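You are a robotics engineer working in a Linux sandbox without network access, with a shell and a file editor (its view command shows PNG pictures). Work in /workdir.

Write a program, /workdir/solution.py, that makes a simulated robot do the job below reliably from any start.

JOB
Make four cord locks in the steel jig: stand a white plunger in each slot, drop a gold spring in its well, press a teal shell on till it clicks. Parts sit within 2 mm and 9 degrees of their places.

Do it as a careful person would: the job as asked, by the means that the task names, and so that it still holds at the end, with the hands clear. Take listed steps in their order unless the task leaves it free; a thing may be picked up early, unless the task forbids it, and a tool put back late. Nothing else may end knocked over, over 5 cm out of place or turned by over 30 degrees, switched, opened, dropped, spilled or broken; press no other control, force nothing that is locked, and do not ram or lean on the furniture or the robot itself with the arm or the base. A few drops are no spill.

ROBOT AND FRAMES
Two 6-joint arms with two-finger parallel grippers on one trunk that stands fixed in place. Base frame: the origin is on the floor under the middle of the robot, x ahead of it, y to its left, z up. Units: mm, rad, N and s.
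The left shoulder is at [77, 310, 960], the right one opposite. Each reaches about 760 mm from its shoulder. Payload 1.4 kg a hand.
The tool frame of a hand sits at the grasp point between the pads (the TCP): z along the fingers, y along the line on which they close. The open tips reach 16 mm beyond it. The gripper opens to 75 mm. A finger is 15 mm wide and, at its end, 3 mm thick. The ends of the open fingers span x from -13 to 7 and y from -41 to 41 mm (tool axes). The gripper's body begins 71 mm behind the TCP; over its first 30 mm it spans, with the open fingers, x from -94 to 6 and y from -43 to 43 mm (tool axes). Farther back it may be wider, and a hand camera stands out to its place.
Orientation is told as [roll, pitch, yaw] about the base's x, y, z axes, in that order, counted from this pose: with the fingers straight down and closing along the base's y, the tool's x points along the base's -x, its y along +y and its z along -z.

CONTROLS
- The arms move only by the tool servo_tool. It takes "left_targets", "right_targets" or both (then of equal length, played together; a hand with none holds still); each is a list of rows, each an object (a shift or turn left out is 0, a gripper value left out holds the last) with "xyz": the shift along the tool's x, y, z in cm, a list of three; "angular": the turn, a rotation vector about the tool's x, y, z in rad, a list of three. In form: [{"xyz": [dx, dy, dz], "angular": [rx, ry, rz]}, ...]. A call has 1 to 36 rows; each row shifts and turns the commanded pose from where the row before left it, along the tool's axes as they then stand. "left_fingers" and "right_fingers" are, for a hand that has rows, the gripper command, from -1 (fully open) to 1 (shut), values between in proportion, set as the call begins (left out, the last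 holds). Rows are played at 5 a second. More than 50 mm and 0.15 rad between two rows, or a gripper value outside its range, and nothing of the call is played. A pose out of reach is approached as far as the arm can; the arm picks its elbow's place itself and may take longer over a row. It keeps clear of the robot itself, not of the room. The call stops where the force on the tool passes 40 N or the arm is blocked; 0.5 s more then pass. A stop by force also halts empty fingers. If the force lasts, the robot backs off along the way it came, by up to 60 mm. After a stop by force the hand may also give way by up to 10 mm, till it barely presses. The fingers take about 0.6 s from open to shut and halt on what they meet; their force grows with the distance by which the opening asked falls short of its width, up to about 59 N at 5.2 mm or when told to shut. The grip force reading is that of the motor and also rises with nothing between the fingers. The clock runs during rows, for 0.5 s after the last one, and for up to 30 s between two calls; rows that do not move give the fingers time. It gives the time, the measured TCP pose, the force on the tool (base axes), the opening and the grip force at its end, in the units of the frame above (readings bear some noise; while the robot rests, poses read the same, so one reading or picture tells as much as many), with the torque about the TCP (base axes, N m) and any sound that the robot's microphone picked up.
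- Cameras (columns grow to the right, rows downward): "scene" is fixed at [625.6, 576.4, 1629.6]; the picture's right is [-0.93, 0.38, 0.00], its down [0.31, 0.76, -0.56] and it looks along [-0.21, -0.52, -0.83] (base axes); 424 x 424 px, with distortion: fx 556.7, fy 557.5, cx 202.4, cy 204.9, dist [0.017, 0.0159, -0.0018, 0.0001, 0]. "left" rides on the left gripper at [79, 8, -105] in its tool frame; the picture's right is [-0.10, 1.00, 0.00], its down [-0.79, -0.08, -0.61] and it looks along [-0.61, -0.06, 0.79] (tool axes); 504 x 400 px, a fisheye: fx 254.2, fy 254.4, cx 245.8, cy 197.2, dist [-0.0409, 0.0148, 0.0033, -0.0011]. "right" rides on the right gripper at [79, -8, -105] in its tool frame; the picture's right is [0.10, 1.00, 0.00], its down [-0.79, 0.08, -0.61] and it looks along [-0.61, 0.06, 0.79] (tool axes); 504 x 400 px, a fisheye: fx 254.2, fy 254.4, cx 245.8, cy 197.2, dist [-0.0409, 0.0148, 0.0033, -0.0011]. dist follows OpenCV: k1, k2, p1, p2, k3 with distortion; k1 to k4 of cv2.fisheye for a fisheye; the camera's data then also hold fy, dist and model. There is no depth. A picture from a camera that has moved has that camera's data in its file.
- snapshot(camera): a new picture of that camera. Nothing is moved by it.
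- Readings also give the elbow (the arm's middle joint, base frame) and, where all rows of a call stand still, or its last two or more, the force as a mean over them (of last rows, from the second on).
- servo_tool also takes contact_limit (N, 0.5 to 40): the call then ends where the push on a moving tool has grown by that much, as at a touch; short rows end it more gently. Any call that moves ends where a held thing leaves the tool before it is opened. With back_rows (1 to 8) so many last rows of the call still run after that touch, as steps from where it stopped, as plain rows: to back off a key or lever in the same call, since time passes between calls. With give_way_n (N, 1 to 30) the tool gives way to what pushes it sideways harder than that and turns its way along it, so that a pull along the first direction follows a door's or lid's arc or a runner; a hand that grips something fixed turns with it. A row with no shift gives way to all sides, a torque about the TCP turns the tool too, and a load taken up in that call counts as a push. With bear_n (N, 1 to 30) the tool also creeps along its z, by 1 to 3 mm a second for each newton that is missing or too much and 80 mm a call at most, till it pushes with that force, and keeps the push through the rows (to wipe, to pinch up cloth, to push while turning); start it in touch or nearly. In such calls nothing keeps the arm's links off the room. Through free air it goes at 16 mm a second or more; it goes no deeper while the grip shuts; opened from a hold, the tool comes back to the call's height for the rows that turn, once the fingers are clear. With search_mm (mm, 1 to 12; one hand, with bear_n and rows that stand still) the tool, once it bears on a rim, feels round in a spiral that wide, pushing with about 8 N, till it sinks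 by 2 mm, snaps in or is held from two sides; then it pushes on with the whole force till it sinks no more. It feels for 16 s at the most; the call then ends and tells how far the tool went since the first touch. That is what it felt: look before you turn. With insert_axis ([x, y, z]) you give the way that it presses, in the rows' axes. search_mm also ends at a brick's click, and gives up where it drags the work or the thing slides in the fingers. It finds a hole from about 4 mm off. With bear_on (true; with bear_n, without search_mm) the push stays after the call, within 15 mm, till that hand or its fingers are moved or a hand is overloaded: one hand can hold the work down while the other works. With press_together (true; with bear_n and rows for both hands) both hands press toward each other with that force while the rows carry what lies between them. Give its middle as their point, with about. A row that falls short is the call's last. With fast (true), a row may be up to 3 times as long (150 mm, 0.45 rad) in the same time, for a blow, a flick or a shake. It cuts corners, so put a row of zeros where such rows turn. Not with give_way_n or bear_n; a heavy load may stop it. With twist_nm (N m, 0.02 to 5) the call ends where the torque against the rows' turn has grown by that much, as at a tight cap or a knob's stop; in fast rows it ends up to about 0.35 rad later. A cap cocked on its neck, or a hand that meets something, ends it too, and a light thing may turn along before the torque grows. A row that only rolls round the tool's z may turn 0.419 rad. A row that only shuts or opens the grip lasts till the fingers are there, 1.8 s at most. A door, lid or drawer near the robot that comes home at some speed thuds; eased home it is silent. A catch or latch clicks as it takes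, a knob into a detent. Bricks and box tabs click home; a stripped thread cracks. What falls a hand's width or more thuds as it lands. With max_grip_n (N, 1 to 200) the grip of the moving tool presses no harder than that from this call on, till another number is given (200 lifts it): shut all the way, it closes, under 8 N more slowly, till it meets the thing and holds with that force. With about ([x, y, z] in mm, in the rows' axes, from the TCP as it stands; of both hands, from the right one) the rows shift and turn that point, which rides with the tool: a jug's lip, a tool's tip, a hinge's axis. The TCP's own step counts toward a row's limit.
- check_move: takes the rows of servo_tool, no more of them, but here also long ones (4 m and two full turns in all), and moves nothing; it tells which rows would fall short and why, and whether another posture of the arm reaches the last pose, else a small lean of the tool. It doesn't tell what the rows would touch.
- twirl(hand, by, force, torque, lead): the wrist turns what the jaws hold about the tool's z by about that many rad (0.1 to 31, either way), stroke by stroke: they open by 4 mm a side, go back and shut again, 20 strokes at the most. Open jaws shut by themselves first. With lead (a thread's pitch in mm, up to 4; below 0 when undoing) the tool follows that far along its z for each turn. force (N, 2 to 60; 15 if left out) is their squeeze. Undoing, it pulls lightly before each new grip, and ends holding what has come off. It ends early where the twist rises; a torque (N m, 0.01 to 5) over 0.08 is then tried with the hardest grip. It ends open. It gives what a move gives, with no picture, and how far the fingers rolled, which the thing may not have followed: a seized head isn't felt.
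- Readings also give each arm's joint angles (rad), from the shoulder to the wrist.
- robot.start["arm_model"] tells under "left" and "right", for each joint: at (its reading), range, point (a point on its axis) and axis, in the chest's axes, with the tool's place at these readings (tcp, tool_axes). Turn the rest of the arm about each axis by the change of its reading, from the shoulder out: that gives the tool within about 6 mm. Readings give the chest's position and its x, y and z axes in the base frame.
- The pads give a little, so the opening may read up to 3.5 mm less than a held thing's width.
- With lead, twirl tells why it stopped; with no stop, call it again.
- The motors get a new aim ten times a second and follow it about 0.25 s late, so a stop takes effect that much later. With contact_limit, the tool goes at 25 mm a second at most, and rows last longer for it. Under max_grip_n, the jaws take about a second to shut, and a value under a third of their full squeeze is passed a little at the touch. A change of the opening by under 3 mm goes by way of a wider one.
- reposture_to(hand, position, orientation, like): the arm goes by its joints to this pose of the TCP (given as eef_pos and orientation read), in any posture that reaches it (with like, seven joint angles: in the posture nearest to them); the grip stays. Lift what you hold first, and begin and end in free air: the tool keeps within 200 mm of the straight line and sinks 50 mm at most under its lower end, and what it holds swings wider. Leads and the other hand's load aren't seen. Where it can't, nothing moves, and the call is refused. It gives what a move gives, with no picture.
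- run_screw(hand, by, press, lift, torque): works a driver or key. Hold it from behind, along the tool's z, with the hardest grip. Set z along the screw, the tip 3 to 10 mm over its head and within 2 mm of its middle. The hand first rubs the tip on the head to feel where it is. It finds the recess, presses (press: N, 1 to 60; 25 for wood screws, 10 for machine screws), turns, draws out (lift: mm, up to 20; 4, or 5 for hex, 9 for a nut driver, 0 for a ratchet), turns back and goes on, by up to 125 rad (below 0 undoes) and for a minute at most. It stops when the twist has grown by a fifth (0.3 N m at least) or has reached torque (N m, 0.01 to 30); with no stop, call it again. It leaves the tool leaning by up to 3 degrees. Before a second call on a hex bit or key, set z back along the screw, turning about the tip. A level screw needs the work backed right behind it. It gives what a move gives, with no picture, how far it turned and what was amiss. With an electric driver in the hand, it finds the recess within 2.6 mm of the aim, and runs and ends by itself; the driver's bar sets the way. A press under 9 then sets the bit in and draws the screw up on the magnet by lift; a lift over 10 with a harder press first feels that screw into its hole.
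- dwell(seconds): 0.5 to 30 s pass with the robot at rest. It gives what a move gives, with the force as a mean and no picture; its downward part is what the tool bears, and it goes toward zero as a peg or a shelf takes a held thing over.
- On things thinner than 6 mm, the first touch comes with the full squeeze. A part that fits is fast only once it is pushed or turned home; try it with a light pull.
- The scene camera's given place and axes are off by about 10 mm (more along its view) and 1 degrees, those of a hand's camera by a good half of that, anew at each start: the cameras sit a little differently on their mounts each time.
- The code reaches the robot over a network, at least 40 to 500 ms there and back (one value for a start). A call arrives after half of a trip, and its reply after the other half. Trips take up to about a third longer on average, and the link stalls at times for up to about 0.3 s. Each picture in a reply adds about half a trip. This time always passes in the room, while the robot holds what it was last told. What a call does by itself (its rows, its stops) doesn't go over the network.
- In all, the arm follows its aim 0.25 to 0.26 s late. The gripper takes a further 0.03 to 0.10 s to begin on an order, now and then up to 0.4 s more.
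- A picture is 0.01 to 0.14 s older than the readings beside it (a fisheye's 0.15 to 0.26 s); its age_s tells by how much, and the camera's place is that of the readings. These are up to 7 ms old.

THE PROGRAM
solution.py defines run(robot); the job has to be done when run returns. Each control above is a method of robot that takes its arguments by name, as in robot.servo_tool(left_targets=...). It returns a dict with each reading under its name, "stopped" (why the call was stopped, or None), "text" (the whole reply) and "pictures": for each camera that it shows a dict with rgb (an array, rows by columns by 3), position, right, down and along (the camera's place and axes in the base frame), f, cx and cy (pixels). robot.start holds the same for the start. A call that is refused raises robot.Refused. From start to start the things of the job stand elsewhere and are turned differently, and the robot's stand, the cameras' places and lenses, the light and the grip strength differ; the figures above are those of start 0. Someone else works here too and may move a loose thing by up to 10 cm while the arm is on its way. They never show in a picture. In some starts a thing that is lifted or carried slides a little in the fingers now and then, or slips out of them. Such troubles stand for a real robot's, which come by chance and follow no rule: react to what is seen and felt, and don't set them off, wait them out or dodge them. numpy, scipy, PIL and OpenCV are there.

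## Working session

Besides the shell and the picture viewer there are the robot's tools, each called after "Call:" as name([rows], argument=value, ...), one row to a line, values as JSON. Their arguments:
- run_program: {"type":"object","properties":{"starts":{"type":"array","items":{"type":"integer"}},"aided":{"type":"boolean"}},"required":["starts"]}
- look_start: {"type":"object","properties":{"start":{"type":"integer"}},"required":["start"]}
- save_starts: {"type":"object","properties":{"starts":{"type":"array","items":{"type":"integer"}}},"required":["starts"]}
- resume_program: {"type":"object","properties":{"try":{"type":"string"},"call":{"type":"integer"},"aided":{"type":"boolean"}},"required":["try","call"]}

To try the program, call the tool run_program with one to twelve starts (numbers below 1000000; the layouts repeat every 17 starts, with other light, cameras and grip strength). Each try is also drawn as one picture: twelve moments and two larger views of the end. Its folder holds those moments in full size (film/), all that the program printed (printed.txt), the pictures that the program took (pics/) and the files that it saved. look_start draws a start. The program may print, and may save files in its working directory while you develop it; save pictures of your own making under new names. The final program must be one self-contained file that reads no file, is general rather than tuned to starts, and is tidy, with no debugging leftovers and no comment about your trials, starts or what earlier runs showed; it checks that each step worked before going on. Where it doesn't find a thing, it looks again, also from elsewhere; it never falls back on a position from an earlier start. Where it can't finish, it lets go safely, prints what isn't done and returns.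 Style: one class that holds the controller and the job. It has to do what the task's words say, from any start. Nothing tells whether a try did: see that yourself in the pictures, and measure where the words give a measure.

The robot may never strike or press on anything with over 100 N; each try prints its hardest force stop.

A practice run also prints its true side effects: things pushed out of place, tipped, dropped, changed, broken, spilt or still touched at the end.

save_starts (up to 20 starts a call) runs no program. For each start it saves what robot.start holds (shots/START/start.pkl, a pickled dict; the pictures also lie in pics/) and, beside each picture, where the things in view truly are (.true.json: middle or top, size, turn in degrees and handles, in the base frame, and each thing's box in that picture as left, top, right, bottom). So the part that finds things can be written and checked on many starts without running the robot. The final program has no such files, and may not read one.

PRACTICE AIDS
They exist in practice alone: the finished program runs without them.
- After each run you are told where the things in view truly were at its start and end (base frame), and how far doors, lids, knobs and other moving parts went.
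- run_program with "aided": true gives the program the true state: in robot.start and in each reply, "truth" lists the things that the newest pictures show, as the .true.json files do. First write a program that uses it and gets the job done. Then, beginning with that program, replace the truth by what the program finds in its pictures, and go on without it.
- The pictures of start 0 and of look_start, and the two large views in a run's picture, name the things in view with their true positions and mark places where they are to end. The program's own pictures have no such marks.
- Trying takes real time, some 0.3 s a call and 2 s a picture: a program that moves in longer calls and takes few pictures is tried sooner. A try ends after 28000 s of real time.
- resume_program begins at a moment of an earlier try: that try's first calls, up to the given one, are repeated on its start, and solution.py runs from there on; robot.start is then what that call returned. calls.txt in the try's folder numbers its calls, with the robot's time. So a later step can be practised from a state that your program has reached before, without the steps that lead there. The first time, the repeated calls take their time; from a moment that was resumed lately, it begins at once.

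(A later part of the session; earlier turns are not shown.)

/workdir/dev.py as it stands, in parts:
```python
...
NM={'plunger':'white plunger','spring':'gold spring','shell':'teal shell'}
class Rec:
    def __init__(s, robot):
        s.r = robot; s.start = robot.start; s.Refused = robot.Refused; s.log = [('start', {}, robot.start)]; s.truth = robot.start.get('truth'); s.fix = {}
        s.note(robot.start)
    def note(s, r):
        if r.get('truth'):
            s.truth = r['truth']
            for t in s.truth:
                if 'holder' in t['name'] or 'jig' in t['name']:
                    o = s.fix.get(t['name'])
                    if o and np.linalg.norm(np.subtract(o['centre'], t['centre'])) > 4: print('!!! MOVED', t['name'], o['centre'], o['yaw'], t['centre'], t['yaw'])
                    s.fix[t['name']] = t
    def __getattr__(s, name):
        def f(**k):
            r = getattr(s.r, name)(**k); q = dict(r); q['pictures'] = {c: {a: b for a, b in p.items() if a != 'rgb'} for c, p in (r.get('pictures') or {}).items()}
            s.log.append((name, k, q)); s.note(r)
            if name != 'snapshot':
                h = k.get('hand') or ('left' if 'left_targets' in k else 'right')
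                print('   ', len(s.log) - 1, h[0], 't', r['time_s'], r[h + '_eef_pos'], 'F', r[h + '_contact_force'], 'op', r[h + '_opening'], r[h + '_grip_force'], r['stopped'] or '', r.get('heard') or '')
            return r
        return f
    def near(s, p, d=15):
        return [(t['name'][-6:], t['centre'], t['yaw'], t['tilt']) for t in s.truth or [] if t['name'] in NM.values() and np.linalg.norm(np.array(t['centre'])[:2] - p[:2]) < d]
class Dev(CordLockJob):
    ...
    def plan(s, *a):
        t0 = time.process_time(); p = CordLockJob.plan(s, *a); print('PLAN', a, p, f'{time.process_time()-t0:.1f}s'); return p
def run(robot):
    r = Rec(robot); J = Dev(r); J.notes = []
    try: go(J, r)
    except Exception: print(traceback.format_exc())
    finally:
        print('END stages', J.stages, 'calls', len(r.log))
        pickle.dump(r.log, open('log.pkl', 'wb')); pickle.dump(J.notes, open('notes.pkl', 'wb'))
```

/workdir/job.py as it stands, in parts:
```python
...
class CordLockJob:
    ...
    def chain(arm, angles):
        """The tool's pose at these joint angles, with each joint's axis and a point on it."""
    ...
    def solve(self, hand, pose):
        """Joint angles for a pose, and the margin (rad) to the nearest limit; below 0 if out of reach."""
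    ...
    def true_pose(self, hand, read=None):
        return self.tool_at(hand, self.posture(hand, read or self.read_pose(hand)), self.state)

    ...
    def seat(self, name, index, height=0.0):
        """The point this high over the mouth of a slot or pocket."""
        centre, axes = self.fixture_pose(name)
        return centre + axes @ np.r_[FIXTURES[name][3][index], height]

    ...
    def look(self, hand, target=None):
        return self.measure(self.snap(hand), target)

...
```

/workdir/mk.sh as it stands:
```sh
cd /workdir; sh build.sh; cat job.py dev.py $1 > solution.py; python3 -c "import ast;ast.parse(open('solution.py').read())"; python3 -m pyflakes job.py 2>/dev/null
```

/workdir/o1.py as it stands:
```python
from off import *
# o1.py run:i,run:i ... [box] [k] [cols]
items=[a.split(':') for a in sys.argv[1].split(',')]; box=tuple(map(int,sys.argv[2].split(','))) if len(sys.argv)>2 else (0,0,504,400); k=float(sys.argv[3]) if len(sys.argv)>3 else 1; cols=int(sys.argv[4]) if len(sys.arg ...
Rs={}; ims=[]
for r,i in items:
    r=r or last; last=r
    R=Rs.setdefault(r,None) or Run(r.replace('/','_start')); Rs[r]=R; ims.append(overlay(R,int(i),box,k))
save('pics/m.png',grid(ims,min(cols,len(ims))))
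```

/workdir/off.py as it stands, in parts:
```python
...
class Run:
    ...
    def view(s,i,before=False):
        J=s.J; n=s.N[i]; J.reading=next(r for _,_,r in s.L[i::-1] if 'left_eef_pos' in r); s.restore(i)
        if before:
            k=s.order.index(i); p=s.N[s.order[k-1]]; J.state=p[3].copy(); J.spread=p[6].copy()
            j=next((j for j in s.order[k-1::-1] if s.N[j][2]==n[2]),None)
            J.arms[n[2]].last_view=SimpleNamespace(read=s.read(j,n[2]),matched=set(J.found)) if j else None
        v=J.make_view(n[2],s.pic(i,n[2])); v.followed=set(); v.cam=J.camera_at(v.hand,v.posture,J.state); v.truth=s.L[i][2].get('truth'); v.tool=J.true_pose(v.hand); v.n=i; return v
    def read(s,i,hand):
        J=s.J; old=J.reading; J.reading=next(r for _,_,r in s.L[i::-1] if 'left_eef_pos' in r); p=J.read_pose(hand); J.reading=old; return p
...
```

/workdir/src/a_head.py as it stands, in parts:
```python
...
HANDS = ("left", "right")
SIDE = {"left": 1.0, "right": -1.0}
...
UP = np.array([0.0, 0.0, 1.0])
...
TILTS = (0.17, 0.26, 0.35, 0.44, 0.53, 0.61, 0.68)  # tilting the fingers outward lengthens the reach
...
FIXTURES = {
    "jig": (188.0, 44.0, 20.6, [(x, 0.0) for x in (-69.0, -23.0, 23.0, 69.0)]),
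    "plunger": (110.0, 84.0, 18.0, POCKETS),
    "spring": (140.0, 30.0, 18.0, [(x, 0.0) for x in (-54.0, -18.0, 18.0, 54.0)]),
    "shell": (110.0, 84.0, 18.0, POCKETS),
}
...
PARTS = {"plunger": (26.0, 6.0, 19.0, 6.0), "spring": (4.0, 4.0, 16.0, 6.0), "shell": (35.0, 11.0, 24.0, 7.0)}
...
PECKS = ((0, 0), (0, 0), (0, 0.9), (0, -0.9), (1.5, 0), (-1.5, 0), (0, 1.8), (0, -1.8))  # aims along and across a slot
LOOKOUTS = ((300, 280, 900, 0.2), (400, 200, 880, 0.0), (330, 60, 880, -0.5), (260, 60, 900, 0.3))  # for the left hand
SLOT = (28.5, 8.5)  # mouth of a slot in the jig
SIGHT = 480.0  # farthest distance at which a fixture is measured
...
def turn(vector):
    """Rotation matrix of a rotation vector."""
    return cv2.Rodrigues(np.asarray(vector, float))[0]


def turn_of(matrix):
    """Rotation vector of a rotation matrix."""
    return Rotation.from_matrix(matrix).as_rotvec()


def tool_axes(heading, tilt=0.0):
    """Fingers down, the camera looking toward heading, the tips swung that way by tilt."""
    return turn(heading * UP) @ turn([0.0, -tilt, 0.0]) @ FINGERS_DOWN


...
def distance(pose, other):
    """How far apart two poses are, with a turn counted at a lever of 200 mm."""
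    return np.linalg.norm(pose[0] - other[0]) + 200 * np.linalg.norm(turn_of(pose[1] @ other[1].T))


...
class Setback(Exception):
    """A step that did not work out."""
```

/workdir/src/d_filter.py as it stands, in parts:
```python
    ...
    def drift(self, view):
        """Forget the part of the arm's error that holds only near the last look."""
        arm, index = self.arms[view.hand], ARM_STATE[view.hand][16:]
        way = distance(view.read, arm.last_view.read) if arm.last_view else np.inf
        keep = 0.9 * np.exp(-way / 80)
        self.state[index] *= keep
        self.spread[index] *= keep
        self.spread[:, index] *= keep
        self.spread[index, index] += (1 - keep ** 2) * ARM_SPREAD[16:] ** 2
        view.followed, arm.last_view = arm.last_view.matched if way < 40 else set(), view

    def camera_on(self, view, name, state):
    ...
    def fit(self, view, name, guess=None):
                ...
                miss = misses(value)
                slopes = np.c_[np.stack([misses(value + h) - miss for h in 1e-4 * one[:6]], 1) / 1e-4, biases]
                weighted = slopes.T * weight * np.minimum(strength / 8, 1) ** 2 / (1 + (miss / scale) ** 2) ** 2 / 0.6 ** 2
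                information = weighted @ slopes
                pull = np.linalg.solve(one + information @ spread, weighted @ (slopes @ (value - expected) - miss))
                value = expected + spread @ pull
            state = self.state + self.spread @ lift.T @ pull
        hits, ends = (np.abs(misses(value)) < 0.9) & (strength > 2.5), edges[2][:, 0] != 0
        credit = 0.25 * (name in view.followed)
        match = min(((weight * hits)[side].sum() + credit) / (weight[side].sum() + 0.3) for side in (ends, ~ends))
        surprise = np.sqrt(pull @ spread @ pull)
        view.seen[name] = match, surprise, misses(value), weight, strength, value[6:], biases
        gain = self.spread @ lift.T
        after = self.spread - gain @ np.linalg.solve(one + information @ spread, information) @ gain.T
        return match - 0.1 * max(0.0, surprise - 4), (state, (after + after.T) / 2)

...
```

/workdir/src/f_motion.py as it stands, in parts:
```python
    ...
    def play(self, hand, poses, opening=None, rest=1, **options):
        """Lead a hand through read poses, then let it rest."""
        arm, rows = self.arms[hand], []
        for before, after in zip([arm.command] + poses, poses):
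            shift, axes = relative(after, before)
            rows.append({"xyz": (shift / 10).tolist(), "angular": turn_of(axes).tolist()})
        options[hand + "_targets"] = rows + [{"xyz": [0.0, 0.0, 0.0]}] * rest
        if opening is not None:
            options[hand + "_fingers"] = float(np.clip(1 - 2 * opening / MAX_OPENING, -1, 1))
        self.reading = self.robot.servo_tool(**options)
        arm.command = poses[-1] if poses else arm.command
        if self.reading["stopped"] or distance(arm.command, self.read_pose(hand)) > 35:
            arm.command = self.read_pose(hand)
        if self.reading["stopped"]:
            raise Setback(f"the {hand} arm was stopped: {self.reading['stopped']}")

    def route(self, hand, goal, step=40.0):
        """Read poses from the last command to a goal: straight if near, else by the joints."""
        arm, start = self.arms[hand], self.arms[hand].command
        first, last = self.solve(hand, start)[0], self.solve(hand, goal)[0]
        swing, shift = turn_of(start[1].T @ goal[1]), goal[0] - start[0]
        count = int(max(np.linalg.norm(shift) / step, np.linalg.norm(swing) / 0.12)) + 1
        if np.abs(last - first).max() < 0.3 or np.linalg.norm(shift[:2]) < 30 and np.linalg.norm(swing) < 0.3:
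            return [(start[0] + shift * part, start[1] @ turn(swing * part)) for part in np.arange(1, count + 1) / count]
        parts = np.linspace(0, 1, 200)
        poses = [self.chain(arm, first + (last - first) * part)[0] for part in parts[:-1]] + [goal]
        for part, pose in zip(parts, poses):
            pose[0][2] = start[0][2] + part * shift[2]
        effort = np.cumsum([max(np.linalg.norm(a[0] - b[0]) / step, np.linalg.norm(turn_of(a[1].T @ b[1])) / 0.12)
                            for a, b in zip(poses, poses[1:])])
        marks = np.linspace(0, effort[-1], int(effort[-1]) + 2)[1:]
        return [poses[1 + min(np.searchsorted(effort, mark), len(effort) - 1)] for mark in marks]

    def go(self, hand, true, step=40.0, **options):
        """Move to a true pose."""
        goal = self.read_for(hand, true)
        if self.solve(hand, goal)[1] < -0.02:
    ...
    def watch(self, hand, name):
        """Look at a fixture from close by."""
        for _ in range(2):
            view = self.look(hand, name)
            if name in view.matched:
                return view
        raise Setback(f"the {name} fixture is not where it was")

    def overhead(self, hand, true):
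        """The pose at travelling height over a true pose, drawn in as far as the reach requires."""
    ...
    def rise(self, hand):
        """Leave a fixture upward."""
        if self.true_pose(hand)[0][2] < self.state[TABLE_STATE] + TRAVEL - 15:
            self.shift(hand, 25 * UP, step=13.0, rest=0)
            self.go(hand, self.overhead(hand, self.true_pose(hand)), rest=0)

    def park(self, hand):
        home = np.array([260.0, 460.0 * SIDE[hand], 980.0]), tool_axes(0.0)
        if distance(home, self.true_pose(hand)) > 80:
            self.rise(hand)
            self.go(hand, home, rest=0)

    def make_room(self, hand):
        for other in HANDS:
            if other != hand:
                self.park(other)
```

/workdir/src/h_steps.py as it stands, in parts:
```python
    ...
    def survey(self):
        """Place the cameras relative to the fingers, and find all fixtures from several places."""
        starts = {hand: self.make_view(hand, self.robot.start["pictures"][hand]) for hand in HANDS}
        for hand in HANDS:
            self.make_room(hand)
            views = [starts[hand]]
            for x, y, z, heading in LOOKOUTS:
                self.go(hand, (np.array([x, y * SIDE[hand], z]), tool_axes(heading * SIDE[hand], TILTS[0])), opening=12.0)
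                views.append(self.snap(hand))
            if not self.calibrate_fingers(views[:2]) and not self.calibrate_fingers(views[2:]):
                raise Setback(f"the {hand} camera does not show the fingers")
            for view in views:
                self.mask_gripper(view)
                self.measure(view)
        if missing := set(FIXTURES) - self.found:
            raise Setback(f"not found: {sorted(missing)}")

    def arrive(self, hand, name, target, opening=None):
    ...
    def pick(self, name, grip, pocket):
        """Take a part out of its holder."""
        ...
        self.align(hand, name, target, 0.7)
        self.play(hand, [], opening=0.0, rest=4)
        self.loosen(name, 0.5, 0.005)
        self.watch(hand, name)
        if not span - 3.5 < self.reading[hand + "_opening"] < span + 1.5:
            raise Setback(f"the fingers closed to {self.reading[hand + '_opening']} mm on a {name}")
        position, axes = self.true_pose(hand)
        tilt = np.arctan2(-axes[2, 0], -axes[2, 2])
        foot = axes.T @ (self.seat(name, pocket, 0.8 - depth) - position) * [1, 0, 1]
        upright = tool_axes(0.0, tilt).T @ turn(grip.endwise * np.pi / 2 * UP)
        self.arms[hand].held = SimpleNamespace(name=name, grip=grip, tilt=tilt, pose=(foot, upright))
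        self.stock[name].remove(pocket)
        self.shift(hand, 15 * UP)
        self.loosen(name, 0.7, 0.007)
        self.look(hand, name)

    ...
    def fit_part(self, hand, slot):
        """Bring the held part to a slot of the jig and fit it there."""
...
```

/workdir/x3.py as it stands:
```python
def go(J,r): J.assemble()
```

```bash
cd /workdir; python3 o1.py 009/8:39,009/16:280,009/12:318,009/16:125 0,0,504,300 1.5 2; python3 - <<'E'
from off import *
for r,i in (('009_start8',38),('009_start16',279),('009_start16',124),('009_start12',317)):
    R=Run(r); k=R.L[i][1]; print(r,i,[(np.round(np.linalg.norm(x['xyz']),1).item(),np.round(np.linalg.norm(x.get('angular',0)),2).item()) for x in k['left_targets']], R.L[i][2]['time_s']-R.L[i-1][2].get('time_s',0), R.L[i+1][2]['pictures']['left']['age_s'])
    for j in (i,i+1): print([(t['name'],t['centre']) for t in R.L[j][2].get('truth',[]) if t['centre'][2]>800])
E
```

```text
009_start8 38 [(3.8, 0.02), (3.8, 0.02), (3.8, 0.02), (3.8, 0.02), (3.7, 0.02), (0.0, 0.0)] 2.0 0.219
[('white plunger', [448.0, -71.0, 840.0])]
[('white plunger', [449.0, -71.0, 843.0])]
009_start16 279 [(3.9, 0.07), (3.9, 0.08), (3.8, 0.1), (3.0, 0.12), (0.0, 0.0)] 1.6999999999999886 0.225
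[('gold spring', [508.0, 18.0, 840.0])]
[('gold spring', [508.0, 18.0, 841.0])]
009_start16 124 [(1.1, 0.12), (1.0, 0.11), (1.1, 0.12), (0.9, 0.11), (0.9, 0.11), (1.0, 0.12), (0.9, 0.11), (0.9, 0.11), (1.0, 0.12), (0.9, 0.11), (0.9, 0.11), (1.0, 0.13), (0.9, 0.11), (0.9, 0.11), (0.9, 0.11), (1.0, 0.13), (0.9, 0.11), (0.9, 0.11), (1.0, 0.11), (1.1, 0.13), (1.0, 0.11), (1.0, 0.11), (1.0, 0.11), (1.1, 0.11), (0.0, 0.0)] 5.699999999999989 0.244
[('white plunger', [505.0, 20.0, 856.0])]
[('white plunger', [505.0, 20.0, 856.0])]
009_start12 317 [(4.2, 0.1), (3.7, 0.09), (4.1, 0.1), (3.6, 0.08), (4.1, 0.09), (3.8, 0.08), (3.9, 0.09), (4.0, 0.09), (3.8, 0.08), (4.2, 0.09), (3.9, 0.08), (4.0, 0.08), (3.7, 0.07), (4.1, 0.08), (3.8, 0.07), (3.8, 0.07), (3.9, 0.07), (0.0, 0.0)] 4.300000000000011 0.22
[]
[]
```

View /workdir/pics/m.png

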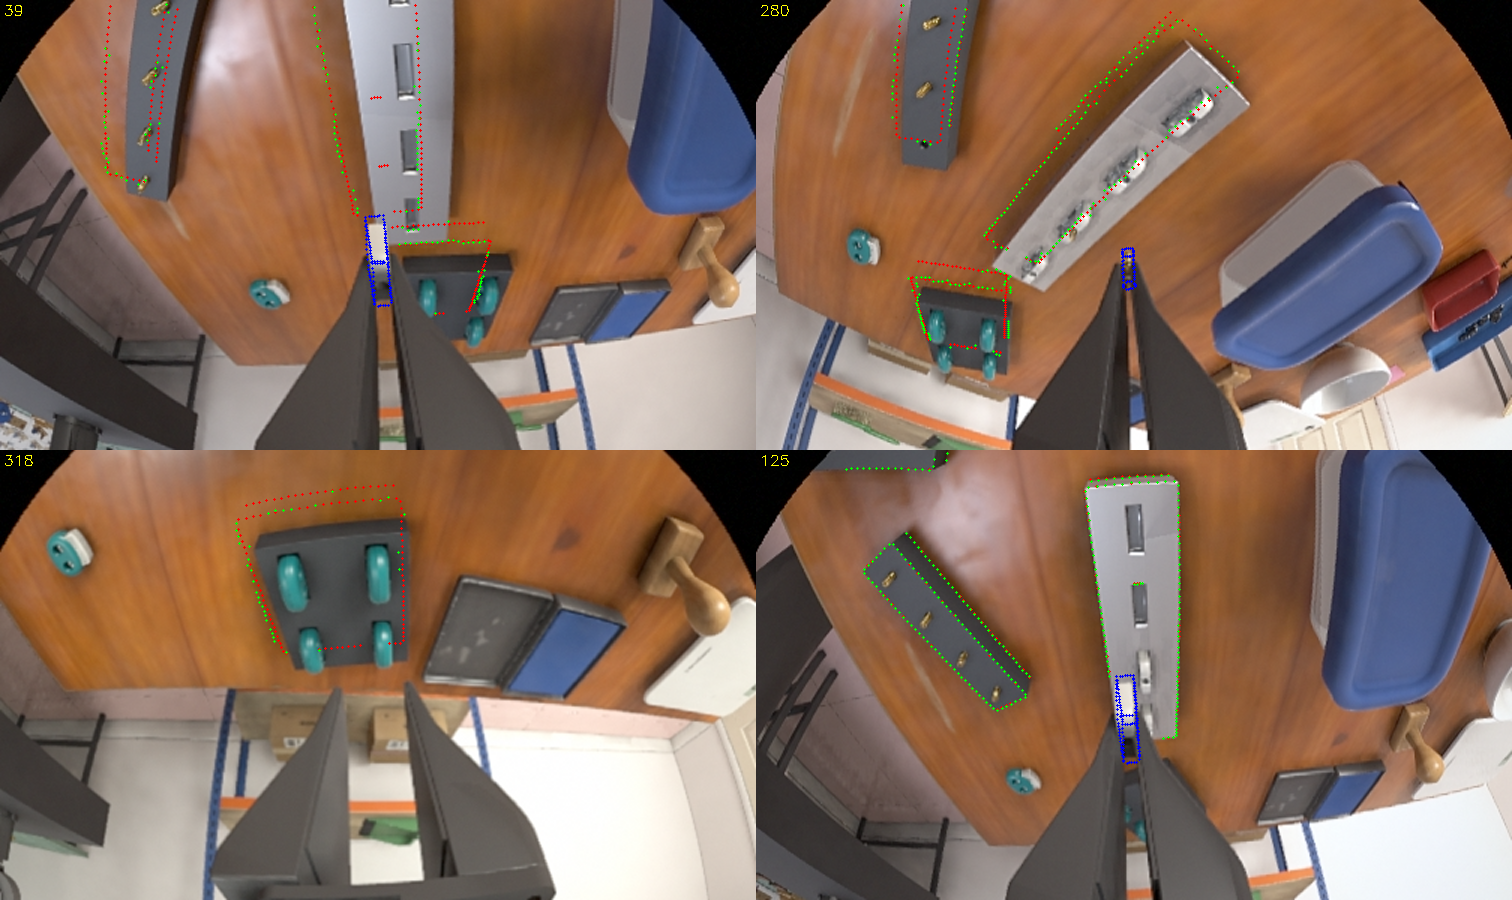

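```bash
cd /workdir; grep -E "look" runs/009_start11/printed.txt | cut -c1-150; python3 o1.py 009/11:12,009/11:14,009/11:16,009/11:18 0,0,504,330 1.3 2
```

```text
  look 0 l None  2.5s 
  look 3 l None plu:0.97/0.5 3.0s 
  look 5 l None plu:0.87/1.2 jig:0.92/0.7 spr:0.90/0.3 1.8s 
  look 7 l None plu:0.96/2.0 spr!:0.35/1.4 jig:0.93/0.9 0.9s 
  look 9 l None jig:0.83/1.3 spr:0.92/1.0 0.9s 
  look 0 r None jig:0.90/0.4 0.8s 
  look 12 r None jig:0.94/0.5 spr:0.89/0.7 1.1s 
  look 14 r None jig:0.97/1.0 spr:0.92/0.6 plu:0.95/0.7 1.0s 
  look 16 r None spr:0.96/1.2 jig:0.94/0.9 0.9s 
  look 18 r None plu:0.97/0.6 jig:0.89/0.6 spr:0.92/0.6 1.0s 
```

View /workdir/pics/m.png

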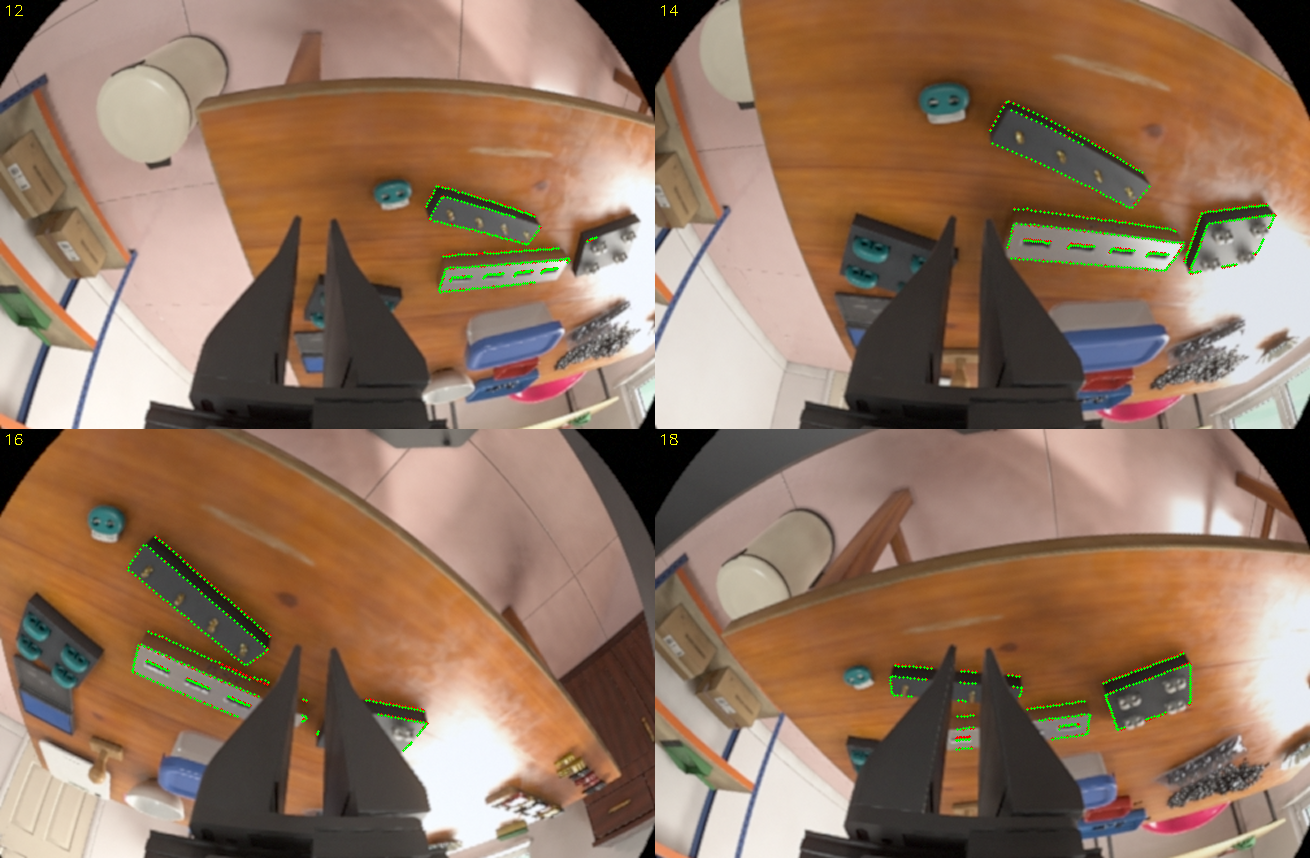

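```bash
cd /workdir; python3 - <<'E'
import re
def sub(f,a,b):
    s=open(f).read(); assert s.count(a)==1,(f,a,s.count(a)); open(f,'w').write(s.replace(a,b))
sub('src/a_head.py',"""LOOKOUTS = ((300, 280, 900, 0.2), (400, 200, 880, 0.0), (330, 60, 880, -0.5), (260, 60, 900, 0.3))  # for the left hand
""","""
# Places (x, y, z) and headings from which the left hand looks over the table; the right one mirrors them.
LOOKOUTS = ((300, 280, 900, 0.2), (400, 200, 880, 0.0), (330, 60, 880, -0.5), (260, 60, 900, 0.3))
MORE_LOOKOUTS = ((470, 200, 900, -0.5), (480, 290, 900, 0.0), (470, 80, 900, 0.3), (400, 340, 900, -0.8),
                 (350, 180, 900, 0.8), (280, 180, 900, -0.8), (420, 0, 900, -0.9), (450, 160, 950, 0.0))
""")
sub('src/a_head.py','''    """A step that did not work out."""
''','''    """A step that did not work out."""


class Slip(Setback):
    """The held part has left the fingers."""
''')
sub('src/d_filter.py',"""        credit = 0.25 * (name in view.followed)
        match = min(((weight * hits)[side].sum() + credit) / (weight[side].sum() + 0.3) for side in (ends, ~ends))
""","""        credit = 2.0 * (name in view.followed)
        match = min(((weight * hits)[side].sum() + credit) / (weight[side].sum() + credit + 0.3) for side in (ends, ~ends))
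""")
sub('src/d_filter.py',"""        view.followed, arm.last_view = arm.last_view.matched if way < 40 else set(), view
""","""        view.followed = arm.last_view.matched | arm.last_view.followed if way < 40 else set()
        arm.last_view = view
""")
s=open('src/f_motion.py').read()
a=s.index("    def route("); b=s.index("    def go(")
s=s[:a]+'''    def route(self, hand, goal, step=40.0):
        """Read poses from the last command to a goal: straight if near, else by the joints; a long way ends slowly."""
        arm, start = self.arms[hand], self.arms[hand].command
        first, last = self.solve(hand, start)[0], self.solve(hand, goal)[0]
        swing, shift = turn_of(start[1].T @ goal[1]), goal[0] - start[0]
        parts = np.linspace(0, 1, 2 + int(distance(start, goal) / min(step / 6, 2.5)))
        poses = [(start[0] + shift * part, start[1] @ turn(swing * part)) for part in parts]
        if np.abs(last - first).max() > 0.3 and (np.linalg.norm(shift[:2]) > 30 or np.linalg.norm(swing) > 0.3):
            for k in range(1, len(parts) - 1):
                position, axes = self.chain(arm, first + (last - first) * parts[k])[0]
                poses[k] = np.r_[position[:2], poses[k][0][2]], axes
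        bends = np.abs(np.diff([self.solve(hand, pose)[0] for pose in poses], axis=0)).max(1)
        effort = np.cumsum([max(np.linalg.norm(a[0] - b[0]) / step, np.linalg.norm(turn_of(a[1].T @ b[1])) / 0.11, bend / 0.13)
                            for a, b, bend in zip(poses, poses[1:], bends)])
        marks = np.linspace(0, effort[-1], int(effort[-1]) + 2)[1:]
        if effort[-1] > 3 and step > 10:
            marks = np.r_[marks[:-1], effort[-1] - np.array([0.4, 0.12, 0.0]) * marks[0]]
        return [poses[1 + min(np.searchsorted(effort, mark), len(effort) - 1)] for mark in marks]

'''+s[b:]
s=s.replace('''        if self.reading["stopped"]:
            raise''','''        if arm.held and opening is None and self.reading[hand + "_opening"] < 1.0:
            raise Slip(f"the {arm.held.name} slipped out of the {hand} hand")
        if self.reading["stopped"]:
            raise''')
open('src/f_motion.py','w').write(s)

sub('src/h_steps.py','''        if missing := set(FIXTURES) - self.found:
            raise Setback(f"not found: {sorted(missing)}")
''','''        for hand in HANDS[::-1]:
            self.seek(hand, set(FIXTURES))
        if missing := set(FIXTURES) - self.found:
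            raise Setback(f"not found: {sorted(missing)}")

    def seek(self, hand, names):
        """Look over the table from further places, until these fixtures are found."""
        for x, y, z, heading in MORE_LOOKOUTS:
            if names <= self.found:
                return
            self.make_room(hand)
            self.go(hand, (np.array([x, y * SIDE[hand], z]), tool_axes(heading * SIDE[hand], TILTS[1])))
            self.look(hand)
''')
sub('src/h_steps.py','''        view = self.look(hand, name)
        if name not in view.matched:
            self.found.discard(name)
            raise Setback(f"the {name} fixture has moved")
''','''        if name not in self.look(hand, name).matched:
            self.play(hand, [], rest=5)
            if name not in self.look(hand, name).matched:
                raise Setback(f"the {name} fixture has moved")
''')
sub('src/h_steps.py',"self.seat(name, pocket, 0.8 - depth)","self.seat(name, pocket, 0.3 - depth)")
s=open('dev.py').read()
s=s.replace("class Rec:","""LOG=open('dev.txt','w',buffering=1); out=print
def print(*a): out(*a,file=LOG)
class Rec:""",1)
s=s.replace("""        print('END stages', J.stages, 'calls', len(r.log))""","""        print('END stages', J.stages, 'calls', len(r.log)); out('END stages', J.stages, 'calls', len(r.log))""")
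s=s.replace("""        s.note(robot.start)
""","""        s.things = {}; s.note(robot.start)
""")
s=s.replace("""                if 'holder' in t['name'] or 'jig' in t['name']:
                    o = s.fix.get(t['name'])
                    if o and np.linalg.norm(np.subtract(o['centre'], t['centre'])) > 4: print('!!! MOVED', t['name'], o['centre'], o['yaw'], t['centre'], t['yaw'])
""","""                if t['name'] not in NM.values():
                    o = s.fix.get(t['name'])
                    if o and np.linalg.norm(np.subtract(o['centre'], t['centre'])) > 4: print('!!! MOVED', t['name'], o['centre'], o['yaw'], t['centre'], t['yaw'])
""")
open('dev.py','w').write(s)
open('x3.py','w').write('''def go(J,r):
    J.survey()
    for stage, name in enumerate(PARTS):
        for attempt in range(7):
            slots=[slot for slot in range(4) if J.stages[slot]==stage]
            if not slots or not J.stock[name]: break
            try: grip,pocket,slot=J.plan(name,slots)
            except Setback as e: print('!!! SETBACK',e); break
            h=grip.hand
            try:
                J.make_room(h); J.pick(name,grip,pocket); J.fit_part(h,slot)
            except Slip as e:
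                print('!!! SLIP',e, J.true_pose(h)[0]); J.arms[h].held=None
                J.play(h,[],opening=30.0,rest=4); J.rise(h); p,A=J.true_pose(h); J.look(h)
                hd=np.arctan2(-A[1,0],-A[0,0])
                for a in (0.5,-0.5):
                    try: J.go(h,J.overhead(h,(p-turn((hd+a)*UP)@[50,0,0],tool_axes(hd+a,0.2)))); J.look(h)
                    except Setback: pass
                print('!!! LOOSE',[(t['centre'],t['yaw'],t['tilt']) for t in r.truth or [] if t['name']==NM[name] and (t['tilt']>8 or t['centre'][2]<755)])
            except Setback as e:
                print('!!! SETBACK',e)
                if J.arms[h].held: raise
                if 'moved' in str(e):
                    J.found.discard(name); J.look(h); J.seek(h,{name})
                else: J.play(h,[],opening=J.reading[h+'_opening']+8,rest=3); J.rise(h)
    for h in HANDS: J.park(h)
''')
E
sh mk.sh x3.py; python3 - <<'E'
import sys; sys.path.insert(0,'/workdir')
from off import *
R=Run('009_start8'); J=R.J; R.view(35); J.arms['left'].command=R.read(37,'left'); t=time.time(); P=J.route('left',R.read(38,'left')); print(time.time()-t,len(P),[round(float(distance(a,b)),1) for a,b in zip(P,P[1:])])
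J.arms['left'].command=R.read(9,'left');t=time.time(); P=J.route('left',R.read(38,'left')); print(time.time()-t,len(P),[round(float(distance(a,b)),1) for a,b in zip(P,P[1:])])
c=J.arms['left'].command; print(J.route('left',(c[0]+0.3,c[1]),5.0)[-1][0]-c[0], len(J.route('left',(c[0]+8,c[1]),5.0)))
for x,y,z,h in MORE_LOOKOUTS: print(round(J.solve('left',(np.array([x,y,z]),tool_axes(h,TILTS[1])))[1],2),end=' ')
E
```

```text
0.024635791778564453 11 [27.6, 26.8, 23.5, 25.4, 22.3, 21.9, 21.4, 11.8, 4.7, 0.0]
0.07127642631530762 19 [38.4, 38.3, 35.7, 38.3, 35.7, 38.3, 35.7, 38.1, 35.5, 35.4, 37.7, 35.0, 34.7, 34.3, 33.9, 21.5, 9.5, 2.4]
[0.3 0.3 0.3] 3
0.53 0.54 0.35 0.62 0.57 0.74 0.36 0.42 
```

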